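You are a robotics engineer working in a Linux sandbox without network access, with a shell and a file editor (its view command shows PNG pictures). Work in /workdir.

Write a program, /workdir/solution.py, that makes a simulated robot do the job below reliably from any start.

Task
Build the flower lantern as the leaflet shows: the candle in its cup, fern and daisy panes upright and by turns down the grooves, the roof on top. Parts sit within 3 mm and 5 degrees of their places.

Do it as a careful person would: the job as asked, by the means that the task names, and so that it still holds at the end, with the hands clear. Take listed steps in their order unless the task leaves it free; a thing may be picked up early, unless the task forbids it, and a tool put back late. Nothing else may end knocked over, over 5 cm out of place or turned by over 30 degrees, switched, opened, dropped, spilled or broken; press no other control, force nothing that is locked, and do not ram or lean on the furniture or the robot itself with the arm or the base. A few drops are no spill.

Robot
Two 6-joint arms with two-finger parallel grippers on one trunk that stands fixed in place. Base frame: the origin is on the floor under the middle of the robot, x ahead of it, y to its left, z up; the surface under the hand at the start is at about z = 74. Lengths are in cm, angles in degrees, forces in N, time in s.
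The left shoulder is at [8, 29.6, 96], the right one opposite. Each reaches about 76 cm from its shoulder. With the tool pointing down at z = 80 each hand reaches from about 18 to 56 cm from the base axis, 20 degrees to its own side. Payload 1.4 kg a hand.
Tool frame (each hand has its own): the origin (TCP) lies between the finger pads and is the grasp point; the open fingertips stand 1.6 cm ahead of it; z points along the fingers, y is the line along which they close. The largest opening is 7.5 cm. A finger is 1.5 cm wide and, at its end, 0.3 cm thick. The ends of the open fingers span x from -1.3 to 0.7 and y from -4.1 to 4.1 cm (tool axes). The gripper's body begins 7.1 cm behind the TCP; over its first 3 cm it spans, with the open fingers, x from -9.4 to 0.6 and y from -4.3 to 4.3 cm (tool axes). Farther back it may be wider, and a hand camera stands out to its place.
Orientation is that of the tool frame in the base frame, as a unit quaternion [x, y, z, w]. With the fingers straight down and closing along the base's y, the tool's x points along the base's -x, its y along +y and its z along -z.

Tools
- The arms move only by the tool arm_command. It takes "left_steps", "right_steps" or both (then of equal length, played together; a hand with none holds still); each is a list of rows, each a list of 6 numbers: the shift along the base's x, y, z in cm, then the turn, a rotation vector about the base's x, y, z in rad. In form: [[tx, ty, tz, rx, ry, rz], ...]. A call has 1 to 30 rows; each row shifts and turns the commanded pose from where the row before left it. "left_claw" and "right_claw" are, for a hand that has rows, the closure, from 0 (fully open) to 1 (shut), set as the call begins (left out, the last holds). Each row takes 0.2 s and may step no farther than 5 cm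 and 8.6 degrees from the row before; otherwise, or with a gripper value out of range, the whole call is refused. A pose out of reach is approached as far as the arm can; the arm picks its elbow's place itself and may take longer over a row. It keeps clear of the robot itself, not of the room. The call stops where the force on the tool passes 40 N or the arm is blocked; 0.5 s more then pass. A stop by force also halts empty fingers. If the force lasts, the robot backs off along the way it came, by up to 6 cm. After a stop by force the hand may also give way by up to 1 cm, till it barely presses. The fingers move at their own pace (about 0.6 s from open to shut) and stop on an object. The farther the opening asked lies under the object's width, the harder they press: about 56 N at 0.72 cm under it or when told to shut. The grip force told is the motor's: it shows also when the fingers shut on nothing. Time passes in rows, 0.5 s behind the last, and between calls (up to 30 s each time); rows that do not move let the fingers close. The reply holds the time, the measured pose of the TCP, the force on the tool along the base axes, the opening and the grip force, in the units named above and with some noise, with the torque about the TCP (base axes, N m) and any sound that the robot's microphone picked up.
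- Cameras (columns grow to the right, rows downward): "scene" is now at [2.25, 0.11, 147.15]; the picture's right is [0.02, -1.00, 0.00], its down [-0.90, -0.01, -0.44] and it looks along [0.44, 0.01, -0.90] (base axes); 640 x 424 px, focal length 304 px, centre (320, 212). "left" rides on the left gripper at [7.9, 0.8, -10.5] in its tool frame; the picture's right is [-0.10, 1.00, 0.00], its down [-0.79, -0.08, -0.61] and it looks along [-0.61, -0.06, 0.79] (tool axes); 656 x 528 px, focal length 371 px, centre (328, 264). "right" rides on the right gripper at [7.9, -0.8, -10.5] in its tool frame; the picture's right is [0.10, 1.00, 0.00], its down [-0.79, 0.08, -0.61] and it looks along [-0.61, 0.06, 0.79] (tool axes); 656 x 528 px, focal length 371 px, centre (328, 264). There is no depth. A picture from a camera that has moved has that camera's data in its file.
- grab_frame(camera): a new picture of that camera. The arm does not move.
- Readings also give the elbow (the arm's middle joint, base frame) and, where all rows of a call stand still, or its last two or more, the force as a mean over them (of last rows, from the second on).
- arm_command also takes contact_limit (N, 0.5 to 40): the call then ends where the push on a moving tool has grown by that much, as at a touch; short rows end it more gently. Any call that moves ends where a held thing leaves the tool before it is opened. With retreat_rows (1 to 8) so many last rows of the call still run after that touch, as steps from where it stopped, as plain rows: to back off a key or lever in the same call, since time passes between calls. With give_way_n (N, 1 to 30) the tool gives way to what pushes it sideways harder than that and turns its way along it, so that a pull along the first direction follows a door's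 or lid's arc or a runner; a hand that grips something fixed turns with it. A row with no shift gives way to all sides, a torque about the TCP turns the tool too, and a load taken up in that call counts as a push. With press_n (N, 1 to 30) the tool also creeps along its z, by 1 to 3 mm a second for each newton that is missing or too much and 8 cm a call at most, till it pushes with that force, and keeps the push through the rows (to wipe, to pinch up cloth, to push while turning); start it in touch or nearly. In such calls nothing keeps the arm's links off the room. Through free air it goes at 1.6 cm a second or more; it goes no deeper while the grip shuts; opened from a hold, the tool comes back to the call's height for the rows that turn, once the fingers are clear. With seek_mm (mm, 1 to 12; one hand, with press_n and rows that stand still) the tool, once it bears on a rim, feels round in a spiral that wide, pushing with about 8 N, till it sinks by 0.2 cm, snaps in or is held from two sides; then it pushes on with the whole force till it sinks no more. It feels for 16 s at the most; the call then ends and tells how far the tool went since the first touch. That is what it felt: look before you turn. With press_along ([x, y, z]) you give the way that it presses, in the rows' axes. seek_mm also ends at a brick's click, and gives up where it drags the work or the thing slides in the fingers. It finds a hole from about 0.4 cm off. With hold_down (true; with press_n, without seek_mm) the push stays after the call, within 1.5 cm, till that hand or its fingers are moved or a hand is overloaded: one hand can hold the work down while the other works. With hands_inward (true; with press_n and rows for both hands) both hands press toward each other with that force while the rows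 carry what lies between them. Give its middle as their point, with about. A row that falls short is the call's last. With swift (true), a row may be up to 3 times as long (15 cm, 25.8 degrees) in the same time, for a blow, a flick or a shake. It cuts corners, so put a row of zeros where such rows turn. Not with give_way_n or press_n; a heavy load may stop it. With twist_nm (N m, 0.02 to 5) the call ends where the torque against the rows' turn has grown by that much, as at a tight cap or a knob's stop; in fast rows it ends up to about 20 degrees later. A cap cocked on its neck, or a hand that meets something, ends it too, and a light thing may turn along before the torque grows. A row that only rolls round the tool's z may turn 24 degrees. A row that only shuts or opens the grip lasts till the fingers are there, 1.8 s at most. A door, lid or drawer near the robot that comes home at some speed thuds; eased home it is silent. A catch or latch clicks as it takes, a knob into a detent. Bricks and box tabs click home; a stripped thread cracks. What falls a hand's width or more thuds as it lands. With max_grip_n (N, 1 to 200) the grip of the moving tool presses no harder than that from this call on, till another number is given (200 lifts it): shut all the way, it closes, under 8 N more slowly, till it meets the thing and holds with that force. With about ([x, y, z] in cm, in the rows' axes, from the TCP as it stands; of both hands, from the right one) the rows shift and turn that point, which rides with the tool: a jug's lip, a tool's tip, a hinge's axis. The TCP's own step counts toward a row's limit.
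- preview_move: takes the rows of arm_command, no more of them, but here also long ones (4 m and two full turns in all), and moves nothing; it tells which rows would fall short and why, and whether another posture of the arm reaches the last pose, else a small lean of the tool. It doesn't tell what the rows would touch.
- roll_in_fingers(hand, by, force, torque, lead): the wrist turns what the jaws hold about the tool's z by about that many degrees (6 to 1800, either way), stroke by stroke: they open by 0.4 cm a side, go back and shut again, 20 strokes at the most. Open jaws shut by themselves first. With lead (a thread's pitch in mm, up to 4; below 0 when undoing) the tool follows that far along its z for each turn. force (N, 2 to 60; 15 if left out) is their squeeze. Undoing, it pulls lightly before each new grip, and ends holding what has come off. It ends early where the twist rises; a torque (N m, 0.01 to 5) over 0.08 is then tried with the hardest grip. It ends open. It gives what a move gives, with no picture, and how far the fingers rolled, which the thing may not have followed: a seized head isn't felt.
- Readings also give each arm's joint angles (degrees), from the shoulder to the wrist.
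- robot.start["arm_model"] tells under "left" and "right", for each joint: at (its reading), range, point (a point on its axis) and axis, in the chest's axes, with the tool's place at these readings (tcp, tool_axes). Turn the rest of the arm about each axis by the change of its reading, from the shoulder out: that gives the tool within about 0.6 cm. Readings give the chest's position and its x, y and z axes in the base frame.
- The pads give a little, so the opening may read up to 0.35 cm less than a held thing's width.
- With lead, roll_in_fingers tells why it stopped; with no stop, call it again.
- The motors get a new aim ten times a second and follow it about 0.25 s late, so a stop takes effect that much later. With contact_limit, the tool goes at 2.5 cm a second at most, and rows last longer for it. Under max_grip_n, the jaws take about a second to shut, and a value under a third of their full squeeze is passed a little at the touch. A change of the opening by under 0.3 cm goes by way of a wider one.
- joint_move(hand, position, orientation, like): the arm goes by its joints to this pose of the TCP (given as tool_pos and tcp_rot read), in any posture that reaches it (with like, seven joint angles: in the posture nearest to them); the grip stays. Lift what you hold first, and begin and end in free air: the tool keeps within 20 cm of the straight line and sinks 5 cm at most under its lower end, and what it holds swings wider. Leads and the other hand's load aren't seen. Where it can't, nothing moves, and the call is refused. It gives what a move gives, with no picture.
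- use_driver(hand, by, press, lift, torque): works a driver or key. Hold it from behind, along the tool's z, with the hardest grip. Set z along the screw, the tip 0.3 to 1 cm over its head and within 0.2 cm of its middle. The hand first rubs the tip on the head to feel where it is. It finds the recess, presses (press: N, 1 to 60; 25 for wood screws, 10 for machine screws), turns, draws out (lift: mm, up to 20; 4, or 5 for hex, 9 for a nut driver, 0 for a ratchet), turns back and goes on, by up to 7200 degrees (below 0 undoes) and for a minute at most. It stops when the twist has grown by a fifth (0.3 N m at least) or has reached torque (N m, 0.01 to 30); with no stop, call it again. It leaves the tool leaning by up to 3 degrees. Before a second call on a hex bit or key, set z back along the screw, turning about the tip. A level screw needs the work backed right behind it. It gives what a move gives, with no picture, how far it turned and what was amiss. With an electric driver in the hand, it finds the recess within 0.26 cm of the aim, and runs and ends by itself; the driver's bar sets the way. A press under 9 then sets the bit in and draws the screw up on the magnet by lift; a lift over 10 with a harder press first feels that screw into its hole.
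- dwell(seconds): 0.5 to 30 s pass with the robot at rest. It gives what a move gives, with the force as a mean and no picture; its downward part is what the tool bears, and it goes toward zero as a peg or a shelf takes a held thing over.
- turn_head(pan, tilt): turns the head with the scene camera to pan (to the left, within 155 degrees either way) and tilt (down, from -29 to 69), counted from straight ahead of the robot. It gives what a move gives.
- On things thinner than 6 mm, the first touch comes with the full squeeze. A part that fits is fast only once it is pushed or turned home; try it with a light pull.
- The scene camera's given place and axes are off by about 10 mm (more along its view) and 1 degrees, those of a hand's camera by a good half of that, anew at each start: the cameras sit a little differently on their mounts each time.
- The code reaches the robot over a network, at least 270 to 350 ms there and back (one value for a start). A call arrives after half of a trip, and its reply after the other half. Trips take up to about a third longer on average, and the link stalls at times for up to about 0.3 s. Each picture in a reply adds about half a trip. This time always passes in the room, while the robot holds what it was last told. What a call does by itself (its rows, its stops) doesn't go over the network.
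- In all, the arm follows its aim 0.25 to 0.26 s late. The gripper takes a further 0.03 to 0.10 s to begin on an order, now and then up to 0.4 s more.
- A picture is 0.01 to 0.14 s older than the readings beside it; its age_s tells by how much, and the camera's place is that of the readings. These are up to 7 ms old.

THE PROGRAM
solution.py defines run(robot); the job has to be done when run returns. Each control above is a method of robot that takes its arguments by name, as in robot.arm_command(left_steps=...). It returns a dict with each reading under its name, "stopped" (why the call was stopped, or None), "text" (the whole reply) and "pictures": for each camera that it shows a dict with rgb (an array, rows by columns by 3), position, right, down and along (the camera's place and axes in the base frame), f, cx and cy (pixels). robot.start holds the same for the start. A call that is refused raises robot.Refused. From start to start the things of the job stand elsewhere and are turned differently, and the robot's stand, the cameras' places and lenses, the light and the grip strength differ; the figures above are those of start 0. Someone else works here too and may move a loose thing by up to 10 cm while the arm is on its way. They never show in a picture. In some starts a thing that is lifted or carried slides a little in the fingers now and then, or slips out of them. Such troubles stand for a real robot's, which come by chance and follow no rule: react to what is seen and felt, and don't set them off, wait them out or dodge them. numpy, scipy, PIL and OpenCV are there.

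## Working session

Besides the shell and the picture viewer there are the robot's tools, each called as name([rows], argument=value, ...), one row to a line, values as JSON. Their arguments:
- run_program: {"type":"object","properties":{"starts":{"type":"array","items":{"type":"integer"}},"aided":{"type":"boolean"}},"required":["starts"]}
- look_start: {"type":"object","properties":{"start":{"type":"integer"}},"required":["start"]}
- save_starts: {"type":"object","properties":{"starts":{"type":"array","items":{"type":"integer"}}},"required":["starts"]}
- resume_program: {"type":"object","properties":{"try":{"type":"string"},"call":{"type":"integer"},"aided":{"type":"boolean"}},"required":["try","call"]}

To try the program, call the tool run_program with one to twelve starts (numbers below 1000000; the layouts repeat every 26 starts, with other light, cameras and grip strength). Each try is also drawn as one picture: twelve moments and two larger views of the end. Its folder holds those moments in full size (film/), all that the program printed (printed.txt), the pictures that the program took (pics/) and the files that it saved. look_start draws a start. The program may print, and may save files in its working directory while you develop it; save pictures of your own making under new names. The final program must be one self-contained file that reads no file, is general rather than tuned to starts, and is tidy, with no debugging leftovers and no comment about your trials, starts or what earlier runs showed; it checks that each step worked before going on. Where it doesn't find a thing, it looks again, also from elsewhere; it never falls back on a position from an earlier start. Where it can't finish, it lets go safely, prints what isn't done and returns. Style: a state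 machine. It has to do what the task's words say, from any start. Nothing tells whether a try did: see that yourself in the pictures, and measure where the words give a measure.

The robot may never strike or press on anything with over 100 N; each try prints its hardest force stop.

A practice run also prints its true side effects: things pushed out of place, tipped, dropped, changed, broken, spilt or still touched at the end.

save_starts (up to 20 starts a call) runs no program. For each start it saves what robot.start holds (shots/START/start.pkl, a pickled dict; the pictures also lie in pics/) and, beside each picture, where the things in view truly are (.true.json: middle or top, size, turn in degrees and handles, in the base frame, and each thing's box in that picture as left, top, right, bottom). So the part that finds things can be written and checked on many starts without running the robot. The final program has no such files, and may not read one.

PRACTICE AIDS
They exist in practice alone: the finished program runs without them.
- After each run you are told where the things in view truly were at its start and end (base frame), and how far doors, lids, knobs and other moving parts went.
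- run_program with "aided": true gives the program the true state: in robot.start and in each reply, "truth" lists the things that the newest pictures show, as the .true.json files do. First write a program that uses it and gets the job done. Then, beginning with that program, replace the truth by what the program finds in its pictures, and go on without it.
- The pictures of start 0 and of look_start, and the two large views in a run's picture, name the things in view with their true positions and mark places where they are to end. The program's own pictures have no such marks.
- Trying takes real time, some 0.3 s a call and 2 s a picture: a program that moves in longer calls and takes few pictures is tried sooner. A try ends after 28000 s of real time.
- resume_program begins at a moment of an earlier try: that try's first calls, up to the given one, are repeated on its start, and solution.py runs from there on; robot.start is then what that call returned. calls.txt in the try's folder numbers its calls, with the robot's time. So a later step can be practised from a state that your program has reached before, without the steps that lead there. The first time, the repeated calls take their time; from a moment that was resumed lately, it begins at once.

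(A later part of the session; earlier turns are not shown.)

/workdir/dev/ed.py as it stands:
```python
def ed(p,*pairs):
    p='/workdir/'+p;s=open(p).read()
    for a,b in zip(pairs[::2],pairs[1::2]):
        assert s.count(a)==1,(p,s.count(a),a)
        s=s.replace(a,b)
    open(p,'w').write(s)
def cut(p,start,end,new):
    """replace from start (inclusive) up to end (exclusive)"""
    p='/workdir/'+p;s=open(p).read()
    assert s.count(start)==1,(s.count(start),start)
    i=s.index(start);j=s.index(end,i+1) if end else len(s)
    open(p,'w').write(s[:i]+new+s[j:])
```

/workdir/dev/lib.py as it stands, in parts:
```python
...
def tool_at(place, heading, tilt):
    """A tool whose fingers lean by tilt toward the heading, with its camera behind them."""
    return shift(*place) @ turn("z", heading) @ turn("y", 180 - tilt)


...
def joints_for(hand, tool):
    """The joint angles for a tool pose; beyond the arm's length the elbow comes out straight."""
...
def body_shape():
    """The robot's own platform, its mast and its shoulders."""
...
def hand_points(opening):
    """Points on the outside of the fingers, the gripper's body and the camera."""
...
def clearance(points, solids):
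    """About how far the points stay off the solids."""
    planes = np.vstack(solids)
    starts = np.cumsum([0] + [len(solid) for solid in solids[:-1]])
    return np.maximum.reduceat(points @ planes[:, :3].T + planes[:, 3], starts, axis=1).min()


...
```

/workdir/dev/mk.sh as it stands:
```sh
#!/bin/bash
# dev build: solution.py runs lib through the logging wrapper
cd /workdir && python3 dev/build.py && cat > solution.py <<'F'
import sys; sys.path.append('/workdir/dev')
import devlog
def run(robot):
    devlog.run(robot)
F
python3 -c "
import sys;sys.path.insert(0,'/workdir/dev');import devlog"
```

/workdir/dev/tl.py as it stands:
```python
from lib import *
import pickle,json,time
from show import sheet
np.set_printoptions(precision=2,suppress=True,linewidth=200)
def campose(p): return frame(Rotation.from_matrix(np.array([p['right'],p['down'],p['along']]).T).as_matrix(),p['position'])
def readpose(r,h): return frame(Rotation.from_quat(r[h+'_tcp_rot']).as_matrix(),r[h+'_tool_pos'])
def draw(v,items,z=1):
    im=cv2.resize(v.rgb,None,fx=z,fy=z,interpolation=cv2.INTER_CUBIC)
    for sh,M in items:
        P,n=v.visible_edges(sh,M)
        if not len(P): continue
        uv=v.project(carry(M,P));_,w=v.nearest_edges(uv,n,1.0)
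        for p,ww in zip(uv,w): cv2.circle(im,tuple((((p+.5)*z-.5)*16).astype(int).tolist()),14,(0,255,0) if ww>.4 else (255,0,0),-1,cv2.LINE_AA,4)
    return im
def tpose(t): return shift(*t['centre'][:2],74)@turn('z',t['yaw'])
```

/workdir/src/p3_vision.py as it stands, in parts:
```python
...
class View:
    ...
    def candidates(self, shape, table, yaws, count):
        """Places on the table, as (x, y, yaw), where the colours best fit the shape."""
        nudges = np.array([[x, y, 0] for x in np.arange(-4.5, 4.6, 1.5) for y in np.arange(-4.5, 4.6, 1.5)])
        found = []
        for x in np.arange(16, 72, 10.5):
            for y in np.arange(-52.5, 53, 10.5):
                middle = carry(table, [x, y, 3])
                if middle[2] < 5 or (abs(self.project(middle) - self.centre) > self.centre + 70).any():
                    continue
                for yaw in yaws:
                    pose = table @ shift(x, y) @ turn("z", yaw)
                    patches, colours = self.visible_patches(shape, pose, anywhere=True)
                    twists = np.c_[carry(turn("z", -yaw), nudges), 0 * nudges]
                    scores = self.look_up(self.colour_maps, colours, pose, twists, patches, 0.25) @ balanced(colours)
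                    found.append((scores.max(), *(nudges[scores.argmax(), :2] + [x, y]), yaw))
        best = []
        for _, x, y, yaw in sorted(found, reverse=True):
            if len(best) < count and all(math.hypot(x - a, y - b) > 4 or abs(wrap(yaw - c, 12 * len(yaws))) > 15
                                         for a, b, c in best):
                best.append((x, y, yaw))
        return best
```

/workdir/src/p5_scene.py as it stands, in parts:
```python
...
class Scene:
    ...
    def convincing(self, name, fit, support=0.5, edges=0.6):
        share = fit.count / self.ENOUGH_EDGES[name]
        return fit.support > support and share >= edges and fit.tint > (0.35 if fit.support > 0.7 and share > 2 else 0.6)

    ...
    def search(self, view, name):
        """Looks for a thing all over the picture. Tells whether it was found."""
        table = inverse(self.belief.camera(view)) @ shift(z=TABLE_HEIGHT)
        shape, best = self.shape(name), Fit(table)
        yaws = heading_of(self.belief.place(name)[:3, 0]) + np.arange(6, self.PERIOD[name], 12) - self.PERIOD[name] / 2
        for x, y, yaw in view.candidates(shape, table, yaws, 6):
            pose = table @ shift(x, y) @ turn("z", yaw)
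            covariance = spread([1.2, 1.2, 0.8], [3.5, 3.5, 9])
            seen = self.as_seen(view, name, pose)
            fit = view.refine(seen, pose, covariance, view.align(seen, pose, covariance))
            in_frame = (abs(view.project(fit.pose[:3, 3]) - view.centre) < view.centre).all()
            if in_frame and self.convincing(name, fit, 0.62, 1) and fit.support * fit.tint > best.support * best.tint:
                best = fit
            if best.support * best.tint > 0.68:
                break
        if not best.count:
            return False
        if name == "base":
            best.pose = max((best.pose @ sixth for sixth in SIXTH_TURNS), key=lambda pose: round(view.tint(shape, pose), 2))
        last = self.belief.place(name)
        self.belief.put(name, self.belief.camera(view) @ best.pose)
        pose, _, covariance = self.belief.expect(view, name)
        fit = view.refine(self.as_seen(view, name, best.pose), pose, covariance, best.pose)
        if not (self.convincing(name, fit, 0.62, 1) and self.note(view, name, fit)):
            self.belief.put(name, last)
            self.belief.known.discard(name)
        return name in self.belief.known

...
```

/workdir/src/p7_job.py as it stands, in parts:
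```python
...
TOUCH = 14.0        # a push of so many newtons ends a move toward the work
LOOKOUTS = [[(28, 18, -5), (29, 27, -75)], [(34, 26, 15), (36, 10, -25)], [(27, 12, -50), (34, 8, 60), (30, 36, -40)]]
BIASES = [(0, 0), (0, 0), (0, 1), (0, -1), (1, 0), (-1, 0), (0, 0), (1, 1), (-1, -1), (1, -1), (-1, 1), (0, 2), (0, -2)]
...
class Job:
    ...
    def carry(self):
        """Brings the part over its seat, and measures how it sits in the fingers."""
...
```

View /tmp/a.png

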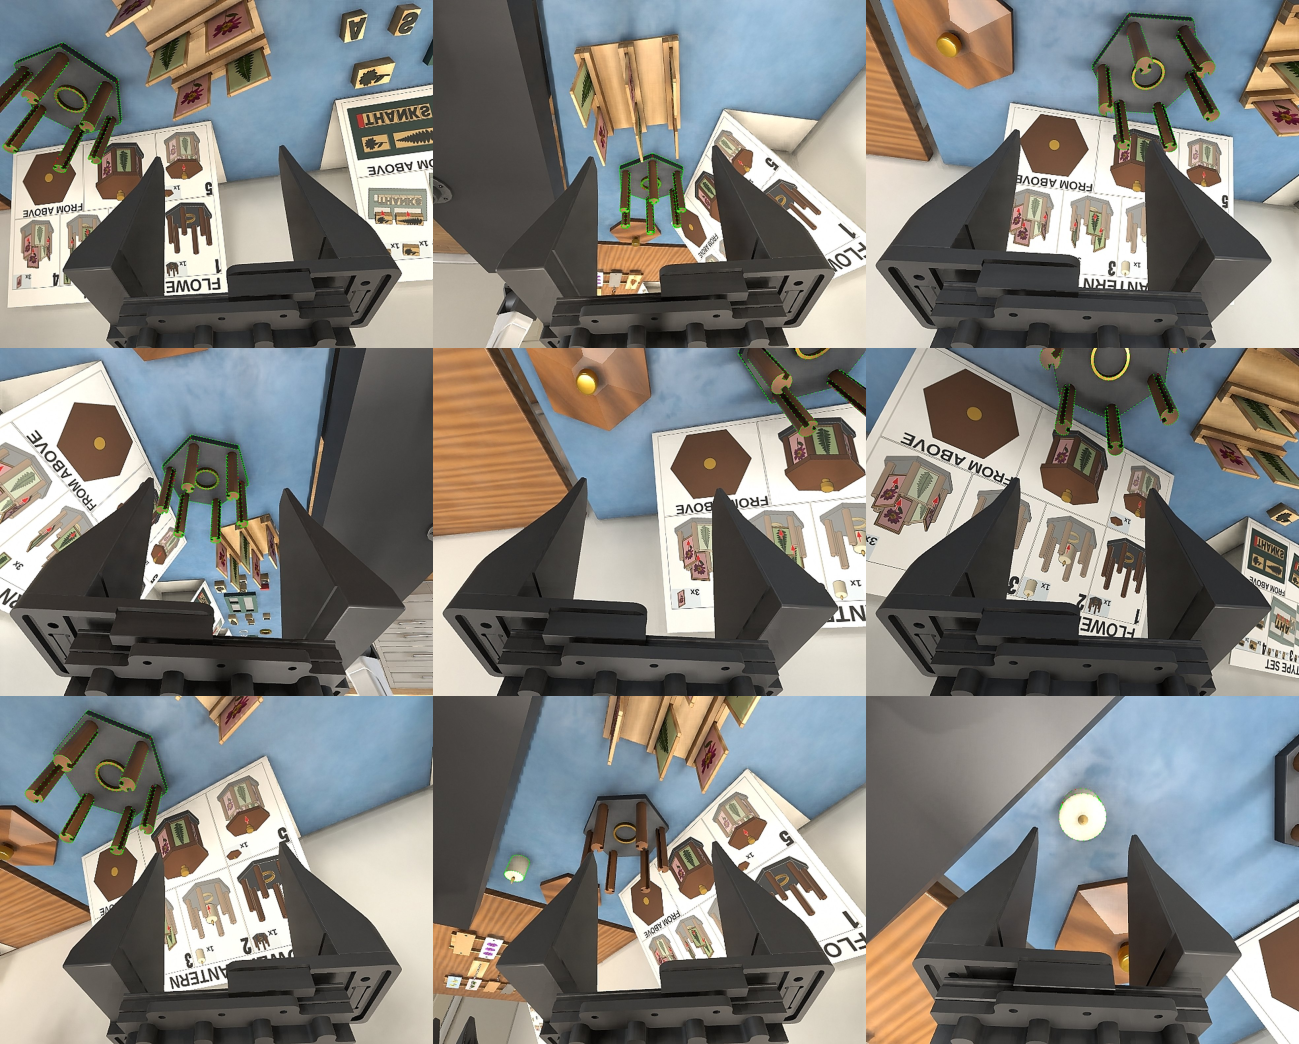

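```bash
cd /workdir/dev && python3 - <<'E'
import cv2,numpy as np
cv2.imwrite('/tmp/a.png',cv2.resize(cv2.imread(f'/workdir/runs/024_start41/ov/011.jpg'),None,fx=.7,fy=.7,interpolation=cv2.INTER_AREA))
E
cd ../runs; grep -h 'search . candle s' 0{19,20,21,24}_*/log.txt | awk '{printf "%s/%s/%s ",$5,$6,$7}'; echo; for n in rack roof base; do grep -h "search . $n s" 0{19,20,21,24}_*/log.txt | awk '{printf "%s/%s ",$5,$7}' | cut -c1-700; echo; done
```

```text
s0.89/t1.00/n45 s0.84/t0.95/n58 s0.93/t0.97/n58 s0.86/t1.00/n35 s0.83/t0.93/n57 s0.85/t0.97/n57 s0.82/t0.93/n58 s0.79/t0.67/n29 s0.76/t0.92/n58 s0.75/t0.96/n58 s0.93/t1.00/n30 s0.77/t0.80/n57 s0.84/t0.92/n58 s0.76/t1.00/n29 s0.81/t0.99/n57 s0.86/t0.98/n57 s0.83/t1.00/n58 s0.73/t0.90/n57 s0.83/t0.98/n53 s0.84/t0.95/n57 s0.80/t0.89/n57 s0.87/t0.96/n57 s0.66/t0.87/n28 s0.86/t0.94/n58 
s0.81/n227 s0.88/n187 s0.79/n229 s0.71/n322 s0.70/n331 s0.69/n323 s0.69/n327 s0.70/n327 s0.70/n328 s0.69/n328 s0.69/n322 s0.69/n321 s0.70/n326 s0.71/n328 s0.70/n325 s0.70/n325 s0.69/n321 s0.70/n321 s0.79/n260 s0.70/n330 s0.70/n329 s0.70/n325 s0.69/n331 s0.81/n172 s0.82/n164 s0.85/n221 s0.87/n186 s0.67/n273 s0.78/n156 s0.76/n273 s0.87/n166 s0.71/n260 s0.85/n412 s0.85/n412 s0.86/n412 s0.85/n412 s0.86/n412 s0.86/n412 s0.73/n349 s0.86/n411 s0.86/n412 s0.85/n412 s0.85/n412 s0.85/n412 s0.86/n412 s0.85/n412 s0.86/n412 s0.85/n408 s0.86/n412 s0.86/n412 s0.86/n412 s0.86/n412 s0.86/n412 s0.86/n412 s0.86/n412 s0.85/n403 s0.86/n411 s0.85/n408 s0.86/n411 s0.85/n412 s0.85/n412 s0.85/n412 s0.72/n348 s0.85/n

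s0.77/n124 s0.81/n169 s0.88/n188 s0.94/n80 s0.89/n159 s0.87/n188 s0.81/n166 s0.89/n188 s0.86/n118 s0.72/n62 s0.88/n193 s0.71/n103 s0.87/n180 s0.73/n70 s0.77/n104 s0.73/n187 s0.84/n172 s0.87/n131 s0.88/n208 s0.91/n163 

s0.82/n188 s0.88/n434 s0.70/n482 s0.71/n575 s0.85/n535 s0.84/n423 s0.81/n564 s0.88/n418 s0.71/n466 s0.83/n591 s0.74/n579 s0.89/n587 s0.70/n626 s0.86/n532 s0.86/n617 s0.83/n174 s0.69/n240 s0.85/n472 s0.86/n450 s0.69/n626 s0.87/n617 s0.81/n325 s0.83/n456 s0.88/n491 s0.88/n613 
```

View /tmp/a.png

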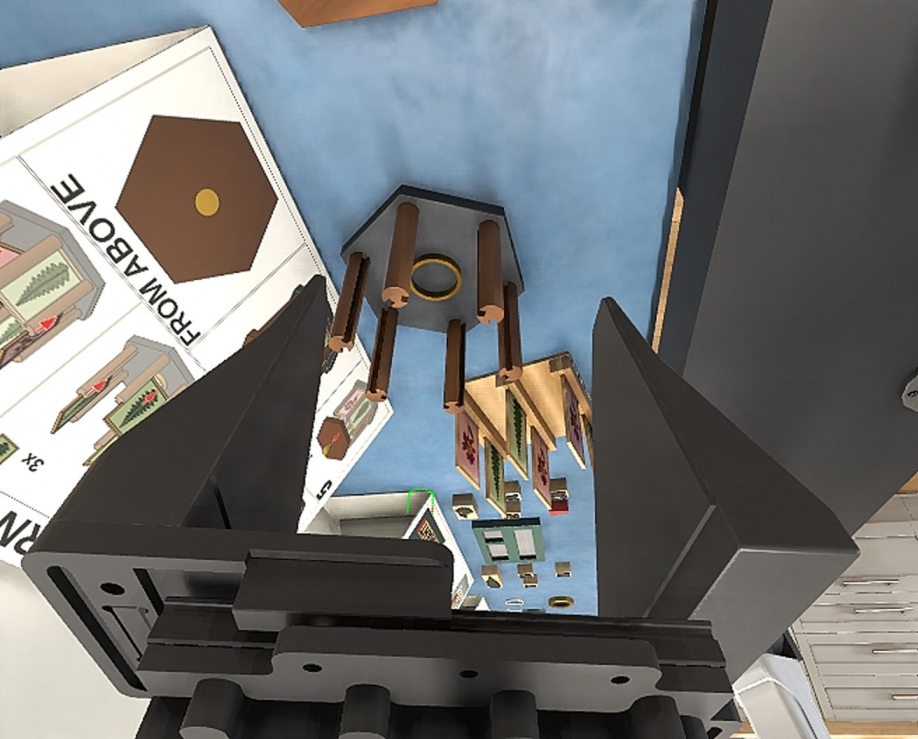

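```bash
cd /workdir/dev && export OMP_NUM_THREADS=1 OPENBLAS_NUM_THREADS=1 && python3 - <<'E'
from ed import *
ed('src/p3_vision.py','if middle[2] < 5 or (abs','if not 5 < middle[2] < 62 or (abs')
ed('src/p5_scene.py','self.convincing(name, fit, 0.62, 1) and fit.support * fit.tint','self.convincing(name, fit, 0.64, 1.35) and fit.support * fit.tint')
ed('src/p7_job.py','LOOKOUTS = [[(28, 18, -5), (29, 27, -75)], [(34, 26, 15), (36, 10, -25)], [(27, 12, -50), (34, 8, 60), (30, 36, -40)]]',
'''LOOKOUTS = [[(28, 18, -5), (29, 27, -75)], [(27, 41, -70), (26, 14, -85)], [(34, 26, 15), (36, 10, -25)],
            [(27, 12, -50), (34, 8, 60), (30, 36, -40)]]''')
E
bash mk.sh; python3 - <<'E'
from tl import *
for x,y,h in sum(LOOKOUTS,[]):
    T=tool_at((x,y,102),h,12);print((x,y,h),joints_for('left',T).round(),round(clearance(carry(T,hand_points(7.5)),body_shape().solids),1))
E
```

```text
(28, 18, -5) [ 28.  -5. 100.  75.  95.  22.] 7.5
(29, 27, -75) [  9.  -9. 102.  81.  79. -65.] 10.2
(27, 41, -70) [-26.  -7. 101.  87.  78. -96.] 10.9
(26, 14, -85) [ 40.  -4.  98.  77.  82. -44.] 9.9
(34, 26, 15) [ 7.  2. 93. 74. 95. 22.] 9.3
(36, 10, -25) [33. 19. 72. 77. 92.  8.] 15.6
(27, 12, -50) [41.  0. 94. 74. 88. -9.] 8.0
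(34, 8, 60) [ 37.  20.  70.  91. 102.  97.] 13.7
(30, 36, -40) [-12.  -6. 100.  79.  81. -52.] 10.2
```

run_program(starts=[26,27,29,30,32,35,36,37,38,45,49,57], aided=true)

```text
start 26: the program ran to its end; ended at 783 s after 238 calls; force stops 0; side effects: none; picture: runs/025_start26/film.png
truly, at the start (base frame, cm): lantern base middle [39.4, -1.7, 79.6], turned -88.0 degrees; battery candle middle [26.2, -2.6, 77.2], turned -22.0 degrees; fern pane middle [33.8, 25.2, 79.6], turned -95.0 degrees; daisy pane middle [33.3, 17.2, 79.6], turned -95.0 degrees; fern pane middle [39.5, 16.7, 79.6], turned -95.0 degrees; daisy pane middle [40.2, 24.6, 79.6], turned -95.0 degrees; fern pane middle [46.1, 24.1, 79.6], turned -95.0 degrees; daisy pane middle [45.4, 16.1, 79.6], turned -95.0 degrees; lantern roof middle [37.4, -25.1, 76.7], turned -75.0 degrees; pane stand middle [39.7, 20.7, 75.2], turned -95.0 degrees; letter k block middle [31.0, 41.0, 75.2], turned -85.0 degrees; leaflet middle [59.0, -0.9, 87.3], turned -90.0 degrees; letter a block middle [38.0, 41.0, 75.2], turned -87.0 degrees; locking wedge middle [31.0, 47.5, 75.0], turned -90.0 degrees; letter s block middle [38.5, 47.5, 75.2], turned -95.0 degrees; daisy block middle [45.6, 45.5, 75.2], turned -88.0 degrees
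truly, at the end (base frame, cm): lantern base middle [39.4, -1.7, 79.6], turned -88.0 degrees; battery candle middle [39.6, -1.8, 78.6], turned 9.0 degrees; fern pane middle [36.5, 3.1, 80.4], turned 32.0 degrees; daisy pane middle [42.4, -6.6, 80.4], turned -149.0 degrees; fern pane middle [45.2, -1.5, 80.4], turned -88.0 degrees; daisy pane middle [33.7, -2.0, 80.4], turned -88.0 degrees; fern pane middle [36.8, -6.8, 80.4], turned -28.0 degrees; daisy pane middle [42.2, 3.3, 80.4], turned -28.0 degrees; lantern roof middle [39.4, -1.8, 87.3], turned -28.0 degrees; locking wedge middle [31.0, 47.5, 75.0], turned -90.0 degrees; letter k block middle [31.0, 41.0, 75.2], turned -85.0 degrees; type chase middle [40.0, 62.0, 74.7], turned -90.0 degrees; pane stand middle [39.6, 20.7, 75.2], turned -95.0 degrees; corrugated card middle [19.4, -77.5, 75.4], turned -90.0 degrees; white blotter middle [27.6, -77.5, 75.3], turned -90.0 degrees
The lantern is built.

start 27: the program ran to its end; ended at 821 s after 246 calls; force stops 0; side effects: none; picture: runs/025_start27/film.png
truly, at the start (base frame, cm): lantern base middle [38.9, -0.2, 79.6], turned 169.0 degrees; battery candle middle [27.9, -14.5, 77.2], turned 106.0 degrees; fern pane middle [28.7, 26.2, 79.6], turned -98.0 degrees; daisy pane middle [27.9, 18.3, 79.6], turned -98.0 degrees; fern pane middle [34.0, 17.4, 79.6], turned -98.0 degrees; daisy pane middle [35.2, 25.3, 79.6], turned -98.0 degrees; fern pane middle [41.0, 24.5, 79.6], turned -98.0 degrees; daisy pane middle [39.9, 16.5, 79.6], turned -98.0 degrees; lantern roof middle [40.7, -21.6, 76.7], turned 95.0 degrees; pane stand middle [34.4, 21.4, 75.2], turned -98.0 degrees; letter k block middle [31.0, 46.0, 75.2],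 turned -85.0 degrees; letter a block middle [38.0, 46.0, 75.2], turned -87.0 degrees; leaflet middle [59.7, 3.0, 87.3], turned -90.0 degrees; locking wedge middle [31.0, 52.5, 75.0], turned -90.0 degrees; letter s block middle [38.5, 52.5, 75.2], turned -95.0 degrees; daisy block middle [45.6, 50.5, 75.2], turned -88.0 degrees
truly, at the end (base frame, cm): lantern base middle [38.9, -0.2, 79.6], turned 169.0 degrees; battery candle middle [39.0, -0.3, 78.6], turned 127.0 degrees; fern pane middle [34.6, 3.6, 80.4], turned -130.0 degrees; fern pane middle [44.3, 1.6, 80.4], turned -71.0 degrees; daisy pane middle [33.5, -2.0, 80.4], turned 109.0 degrees; fern pane middle [37.8, -5.8, 80.4], turned 169.0 degrees; daisy pane middle [40.0, 5.4, 80.4], turned -11.0 degrees; lantern roof middle [38.8, -0.3, 87.3], turned 109.0 degrees; letter k block middle [31.0, 46.0, 75.2], turned -85.0 degrees; locking wedge middle [31.0, 52.5, 75.0], turned -90.0 degrees; letter a block middle [38.0, 46.0, 75.2], turned -87.0 degrees; letter s block middle [38.5, 52.5, 75.2], turned -95.0 degrees; daisy block middle [45.6, 50.5, 75.2], turned -88.0 degrees; corrugated card middle [19.4, -72.5, 75.4], turned -90.0 degrees; white blotter middle [27.6, -72.5, 75.3], turned -90.0 degrees; pane stand middle [34.4, 21.4, 75.2], turned -98.0 degrees
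The lantern is built.

start 29: the simulator could not run this start; take another

start 30: the program ran to its end; ended at 928 s after 277 calls; force stops 0; side effects: none; picture: runs/025_start30/film.png
truly, at the start (base frame, cm): lantern base middle [36.2, 7.7, 79.6], turned -90.0 degrees; battery candle middle [24.1, -4.3, 77.2], turned 134.0 degrees; fern pane middle [28.4, 35.3, 79.6], turned -123.0 degrees; daisy pane middle [24.2, 28.5, 79.6], turned -123.0 degrees; fern pane middle [29.4, 25.1, 79.6], turned -123.0 degrees; daisy pane middle [33.8, 31.7, 79.6], turned -123.0 degrees; fern pane middle [38.7, 28.5, 79.6], turned -123.0 degrees; daisy pane middle [34.3, 21.8, 79.6], turned -123.0 degrees; lantern roof middle [33.8, -17.7, 76.7], turned -90.0 degrees; pane stand middle [31.5, 28.5, 75.2], turned -123.0 degrees; letter k block middle [26.0, 51.0, 75.2], turned -85.0 degrees; letter a block middle [33.0, 51.0, 75.2], turned -87.0 degrees; locking wedge middle [26.0, 57.5, 75.0], turned -90.0 degrees; letter s block middle [33.5, 57.5, 75.2], turned -95.0 degrees; daisy block middle [40.6, 55.5, 75.2], turned -88.0 degrees; leaflet middle [54.7, 8.0, 87.3], turned -90.0 degrees
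truly, at the end (base frame, cm): lantern base middle [36.2, 7.7, 79.6], turned -90.0 degrees; battery candle middle [36.2, 7.7, 78.6], turned 104.0 degrees; fern pane middle [30.4, 7.7, 80.4], turned 91.0 degrees; daisy pane middle [33.3, 2.8, 80.4], turned 150.0 degrees; fern pane middle [38.9, 12.7, 80.4], turned 151.0 degrees; daisy pane middle [33.2, 12.6, 80.4], turned -150.0 degrees; fern pane middle [39.2, 2.8, 80.4], turned -149.0 degrees; daisy pane middle [41.9, 7.8, 80.4], turned 91.0 degrees; lantern roof middle [36.2, 7.7, 87.3], turned -90.0 degrees; letter k block middle [26.0, 51.0, 75.2], turned -85.0 degrees; locking wedge middle [26.0, 57.5, 75.0], turned -90.0 degrees; letter a block middle [33.0, 51.0, 75.2], turned -87.0 degrees; letter s block middle [33.5, 57.5, 75.2], turned -95.0 degrees; pane stand middle [31.4, 28.5, 75.2], turned -123.0 degrees; white blotter middle [22.6, -67.5, 75.3], turned -90.0 degrees; daisy block middle [40.6, 55.5, 75.2], turned -88.0 degrees
The lantern is built.

start 32: the program did not end by itself; ended at 116 s after 44 calls; force stops 0; side effects: none; picture: runs/025_start32/film.png
truly, at the start (base frame, cm): lantern base middle [38.6, 7.8, 79.6], turned -112.0 degrees; battery candle middle [30.6, -15.4, 77.2], turned -125.0 degrees; fern pane middle [36.5, 34.6, 79.6], turned -83.0 degrees; daisy pane middle [37.8, 26.7, 79.6], turned -83.0 degrees; fern pane middle [44.0, 27.5, 79.6], turned -83.0 degrees; daisy pane middle [43.0, 35.4, 79.6], turned -83.0 degrees; fern pane middle [48.8, 36.2, 79.6], turned -83.0 degrees; daisy pane middle [49.9, 28.2, 79.6], turned -83.0 degrees; lantern roof middle [43.4, -17.0, 76.7], turned -89.0 degrees; pane stand middle [43.3, 31.4, 75.2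], turned -83.0 degrees; letter k block middle [36.0, 51.0, 75.2], turned -85.0 degrees; letter a block middle [43.0, 51.0, 75.2], turned -87.0 degrees; leaflet middle [64.1, 6.5, 87.3], turned -90.0 degrees; locking wedge middle [36.0, 57.5, 75.0], turned -90.0 degrees; letter s block middle [43.5, 57.5, 75.2], turned -95.0 degrees; daisy block middle [50.6, 55.5, 75.2], turned -88.0 degrees
truly, at the end (base frame, cm): lantern base middle [38.6, 7.8, 79.6], turned -112.0 degrees; battery candle middle [38.7, 7.8, 78.6], turned -83.0 degrees; fern pane middle [36.5, 34.6, 79.6], turned -83.0 degrees; daisy pane middle [37.8, 26.7, 79.6], turned -83.0 degrees; fern pane middle [44.0, 27.5, 79.6], turned -83.0 degrees; daisy pane middle [43.0, 35.4, 79.6], turned -83.0 degrees; fern pane middle [48.8, 36.2, 79.6], turned -83.0 degrees; daisy pane middle [49.9, 28.2, 79.6], turned -83.0 degrees; lantern roof middle [43.4, -17.0, 76.7], turned -89.0 degrees; pane stand middle [43.3, 31.4, 75.2], turned -83.0 degrees; leaflet middle [64.1, 6.5, 87.3], turned -90.0 degrees; corrugated card middle [24.4, -67.5, 75.4], turned -90.0 degrees; white blotter middle [32.6, -67.5, 75.3], turned -90.0 degrees; felt pad middle [40.8, -67.5, 75.4], turned -90.0 degrees

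start 35: the program ran to its end; ended at 834 s after 273 calls; force stops 0; side effects: none; picture: runs/025_start35/film.png
truly, at the start (base frame, cm): lantern base middle [38.9, -6.7, 79.6], turned -97.0 degrees; battery candle middle [25.5, -19.9, 77.2], turned 119.0 degrees; fern pane middle [33.3, 20.9, 79.6], turned -84.0 degrees; daisy pane middle [34.4, 13.0, 79.6], turned -84.0 degrees; fern pane middle [40.5, 13.6, 79.6], turned -84.0 degrees; daisy pane middle [39.7, 21.6, 79.6], turned -84.0 degrees; fern pane middle [45.6, 22.1, 79.6], turned -84.0 degrees; daisy pane middle [46.4, 14.2, 79.6], turned -84.0 degrees; lantern roof middle [40.5, -27.5, 76.7], turned -90.0 degrees; locking wedge middle [31.0, 42.5, 75.0], turned -90.0 degrees; letter k block middle [31.0, 36.0, 75.2], turned -85.0 degrees; letter s block middle [38.5, 42.5, 75.2], turned -95.0 degrees; letter a block middle [38.0, 36.0, 75.2], turned -87.0 degrees; type chase middle [40.0, 57.0, 74.7], turned -90.0 degrees; leaflet middle [59.7, -7.0, 87.3], turned -90.0 degrees; daisy block middle [45.6, 40.5, 75.2], turned -88.0 degrees
truly, at the end (base frame, cm): lantern base middle [34.3, -4.5, 79.6], turned -96.0 degrees; battery candle middle [34.3, -4.7, 78.6], turned 125.0 degrees; fern pane middle [32.1, 0.7, 80.4], turned 24.0 degrees; daisy pane middle [36.6, -9.8, 80.4], turned -156.0 degrees; fern pane middle [40.1, -5.2, 80.4], turned -96.0 degrees; daisy pane middle [28.7, -3.8, 80.4], turned -96.0 degrees; fern pane middle [31.0, -9.2, 80.4], turned -36.0 degrees; daisy pane middle [37.8, 0.0, 80.4], turned -36.0 degrees; lantern roof middle [34.4, -4.6, 87.3], turned -96.0 degrees; locking wedge middle [31.0, 42.5, 75.0], turned -90.0 degrees; letter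 k block middle [31.0, 36.0, 75.2], turned -85.0 degrees; letter s block middle [38.5, 42.5, 75.2], turned -95.0 degrees; letter a block middle [38.0, 36.0, 75.2], turned -87.0 degrees; type chase middle [40.0, 57.0, 74.7], turned -90.0 degrees; daisy block middle [45.6, 40.5, 75.2], turned -88.0 degrees; pane stand middle [39.7, 17.5, 75.2], turned -84.0 degrees
The lantern is built.

start 36: the simulator could not run this start; take another

start 37: the simulator could not run this start; take another

start 38: the program ran to its end; ended at 844 s after 251 calls; force stops 0; side effects: none; picture: runs/025_start38/film.png
truly, at the start (base frame, cm): lantern base middle [38.9, -4.8, 79.6], turned -104.0 degrees; battery candle middle [24.9, -12.0, 77.2], turned -134.0 degrees; fern pane middle [28.7, 26.3, 79.6], turned -94.0 degrees; daisy pane middle [28.4, 18.3, 79.6], turned -94.0 degrees; fern pane middle [34.6, 17.9, 79.6], turned -94.0 degrees; daisy pane middle [35.1, 25.9, 79.6], turned -94.0 degrees; fern pane middle [41.0, 25.5, 79.6], turned -94.0 degrees; daisy pane middle [40.5, 17.5, 79.6], turned -94.0 degrees; lantern roof middle [36.4, -25.7, 76.7], turned -89.0 degrees; pane stand middle [34.7, 21.9, 75.2], turned -94.0 degrees; letter k block middle [31.0, 41.0, 75.2], turned -85.0 degrees; letter a block middle [38.0, 41.0, 75.2], turned -87.0 degrees; locking wedge middle [31.0, 47.5, 75.0], turned -90.0 degrees; letter s block middle [38.5, 47.5, 75.2], turned -95.0 degrees; daisy block middle [45.6, 45.5, 75.2], turned -88.0 degrees; leaflet middle [59.7, -2.0, 87.3], turned -90.0 degrees
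truly, at the end (base frame, cm): lantern base middle [38.9, -4.8, 79.6], turned -104.0 degrees; battery candle middle [39.0, -4.7, 78.6], turned -167.0 degrees; fern pane middle [33.4, -3.2, 80.4], turned -105.0 degrees; fern pane middle [40.4, -10.3, 80.4], turned -165.0 degrees; daisy pane middle [37.4, 0.8, 80.4], turned 15.0 degrees; fern pane middle [43.0, -0.7, 80.4], turned -44.0 degrees; daisy pane middle [34.9, -8.8, 80.4], turned -45.0 degrees; lantern roof middle [39.0, -4.8, 87.3], turned -104.0 degrees; locking wedge middle [31.0, 47.5, 75.0], turned -90.0 degrees; letter k block middle [31.0, 41.0, 75.2], turned -85.0 degrees; letter a block middle [38.0, 41.0, 75.2], turned -87.0 degrees; letter s block middle [38.5, 47.5, 75.2], turned -95.0 degrees; daisy block middle [45.6, 45.5, 75.2], turned -88.0 degrees; type chase middle [40.0, 62.0, 74.7], turned -90.0 degrees; pane stand middle [34.7, 21.9, 75.2], turned -94.0 degrees; corrugated card middle [19.4, -77.5, 75.4], turned -90.0 degrees
The lantern is built.

start 45: the program ran to its end; ended at 876 s after 252 calls; force stops 0; side effects: none; picture: runs/025_start45/film.png
truly, at the start (base frame, cm): lantern base middle [28.4, -12.2, 79.6], turned 175.0 degrees; battery candle middle [20.5, -25.6, 77.2], turned -57.0 degrees; fern pane middle [24.6, 11.7, 79.6], turned -96.0 degrees; daisy pane middle [24.0, 3.8, 79.6], turned -96.0 degrees; fern pane middle [30.1, 3.1, 79.6], turned -96.0 degrees; daisy pane middle [31.0, 11.0, 79.6], turned -96.0 degrees; fern pane middle [36.9, 10.4, 79.6], turned -96.0 degrees; daisy pane middle [36.0, 2.4, 79.6], turned -96.0 degrees; lantern roof middle [34.6, -30.4, 76.7], turned -88.0 degrees; pane stand middle [30.4, 7.1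, 75.2], turned -96.0 degrees; leaflet middle [54.7, -12.4, 87.3], turned -90.0 degrees; letter k block middle [26.0, 31.0, 75.2], turned -85.0 degrees; letter a block middle [33.0, 31.0, 75.2], turned -87.0 degrees; locking wedge middle [26.0, 37.5, 75.0], turned -90.0 degrees; letter s block middle [33.5, 37.5, 75.2], turned -95.0 degrees; daisy block middle [40.6, 35.5, 75.2], turned -88.0 degrees
truly, at the end (base frame, cm): lantern base middle [28.4, -12.2, 79.6], turned 175.0 degrees; battery candle middle [24.3, -25.3, 75.9], turned -67.0 degrees; fern pane middle [24.6, 11.7, 79.6], turned -96.0 degrees; daisy pane middle [24.0, 3.8, 79.6], turned -96.0 degrees; fern pane middle [30.1, 3.1, 79.6], turned -96.0 degrees; daisy pane middle [31.0, 11.0, 79.6], turned -96.0 degrees; fern pane middle [36.9, 10.4, 79.6], turned -96.0 degrees; daisy pane middle [36.0, 2.4, 79.6], turned -96.0 degrees; lantern roof middle [34.6, -30.4, 76.7], turned -88.0 degrees; letter s block middle [33.5, 37.5, 75.2], turned -95.0 degrees; letter k block middle [26.0, 31.0, 75.2], turned -85.0 degrees; type chase middle [35.0, 52.0, 74.7], turned -90.0 degrees; letter a block middle [33.0, 31.0, 75.2], turned -87.0 degrees; daisy block middle [40.6, 35.5, 75.2], turned -88.0 degrees; leaflet middle [54.7, 52.0, 87.3], turned -90.0 degrees
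The candle is not where it was.
The candle does not come down on the table.
The candle does not come down on the table.
The candle does not come down on the table.
The candle does not come down on the table.
The candle does not come down on the table.
The candle does not come down on the table.
The candle is not where it was.
The candle is not where it was.
The candle is not where it was.
The candle is nowhere to be seen.
The candle is not where it was.
The candle is nowhere to be seen.
Not done, as the candle is nowhere to be seen. Not in place: candle, daisy pane, fern pane, fern pane, daisy pane, daisy pane, fern pane, ro

start 49: the program ran to its end; ended at 1110 s after 340 calls; force stops 0; side effects: none; picture: runs/025_start49/film.png
truly, at the start (base frame, cm): lantern base middle [45.8, -4.9, 79.6], turned -39.0 degrees; battery candle middle [49.4, -21.0, 77.2], turned 134.0 degrees; fern pane middle [27.3, 10.0, 79.6], turned -44.0 degrees; daisy pane middle [33.2, 4.6, 79.6], turned -44.0 degrees; fern pane middle [37.6, 9.0, 79.6], turned -44.0 degrees; daisy pane middle [31.8, 14.6, 79.6], turned -44.0 degrees; fern pane middle [35.9, 18.9, 79.6], turned -44.0 degrees; daisy pane middle [41.7, 13.3, 79.6], turned -44.0 degrees; lantern roof middle [63.3, -15.0, 76.7], turned -46.0 degrees; pane stand middle [34.6, 11.7, 75.2], turned -44.0 degrees; leaflet middle [64.1, 13.7, 87.3], turned -46.0 degrees
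truly, at the end (base frame, cm): lantern base middle [43.4, -4.2, 79.6], turned -38.0 degrees; battery candle middle [43.5, -4.2, 78.6], turned -173.0 degrees; fern pane middle [49.1, -4.9, 80.4], turned -98.0 degrees; daisy pane middle [45.6, -9.4, 80.4], turned -158.0 degrees; fern pane middle [39.9, -8.7, 80.4], turned -38.0 degrees; daisy pane middle [37.7, -3.3, 80.4], turned -98.0 degrees; fern pane middle [41.2, 1.1, 80.4], turned 22.0 degrees; daisy pane middle [46.9, 0.4, 80.4], turned -38.0 degrees; lantern roof middle [43.4, -4.1, 87.3], turned -37.0 degrees; leaflet middle [19.6, 57.7, 87.3], turned -45.0 degrees; daisy block middle [21.3, 36.1, 75.2], turned -43.0 degrees; letter s block middle [14.9, 32.5, 75.2], turned -50.0 degrees; type chase middle [5.7, 43.8, 74.7], turned -45.0 degrees; letter a block middle [19.1, 27.6, 75.2], turned -42.0 degrees; letter k block middle [14.1, 22.6, 75.2], turned -40.0 degrees
The candle is not where it was.
The lantern is built.

start 57: the program ran to its end; ended at 867 s after 250 calls; force stops 0; side effects: none; picture: runs/025_start57/film.png
truly, at the start (base frame, cm): lantern base middle [35.3, -10.6, 79.6], turned -174.0 degrees; battery candle middle [32.8, -25.7, 77.2], turned -21.0 degrees; fern pane middle [31.6, 15.0, 79.6], turned -92.0 degrees; daisy pane middle [31.6, 7.0, 79.6], turned -92.0 degrees; fern pane middle [37.8, 6.8, 79.6], turned -92.0 degrees; daisy pane middle [38.1, 14.8, 79.6], turned -92.0 degrees; fern pane middle [44.0, 14.6, 79.6], turned -92.0 degrees; daisy pane middle [43.7, 6.6, 79.6], turned -92.0 degrees; lantern roof middle [33.9, -37.4, 76.7], turned 0.0 degrees; locking wedge middle [31.0, 37.5, 75.0], turned -90.0 degrees; letter s block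 middle [38.5, 37.5, 75.2], turned -95.0 degrees; letter k block middle [31.0, 31.0, 75.2], turned -85.0 degrees; type chase middle [40.0, 52.0, 74.7], turned -90.0 degrees; letter a block middle [38.0, 31.0, 75.2], turned -87.0 degrees; daisy block middle [45.6, 35.5, 75.2], turned -88.0 degrees; leaflet middle [59.7, -12.0, 87.3], turned -90.0 degrees
truly, at the end (base frame, cm): lantern base middle [35.3, -10.6, 79.6], turned -174.0 degrees; battery candle middle [35.3, -10.6, 78.6], turned -20.0 degrees; fern pane middle [30.1, -8.1, 80.4], turned -114.0 degrees; fern pane middle [35.8, -16.3, 80.4], turned -175.0 degrees; daisy pane middle [34.8, -4.8, 80.4], turned 6.0 degrees; fern pane middle [39.9, -7.2, 80.4], turned -54.0 degrees; daisy pane middle [30.6, -13.8, 80.4], turned -54.0 degrees; lantern roof middle [35.2, -10.6, 87.3], turned 6.0 degrees; locking wedge middle [31.0, 37.5, 75.0], turned -90.0 degrees; letter k block middle [31.0, 31.0, 75.2], turned -85.0 degrees; letter s block middle [38.5, 37.5, 75.2], turned -95.0 degrees; type chase middle [40.0, 52.0, 74.7], turned -90.0 degrees; letter a block middle [38.0, 31.0, 75.2], turned -87.0 degrees; daisy block middle [45.6, 35.5, 75.2], turned -88.0 degrees; leaflet middle [59.7, 52.0, 87.3], turned -90.0 degrees
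The lantern is built.
```

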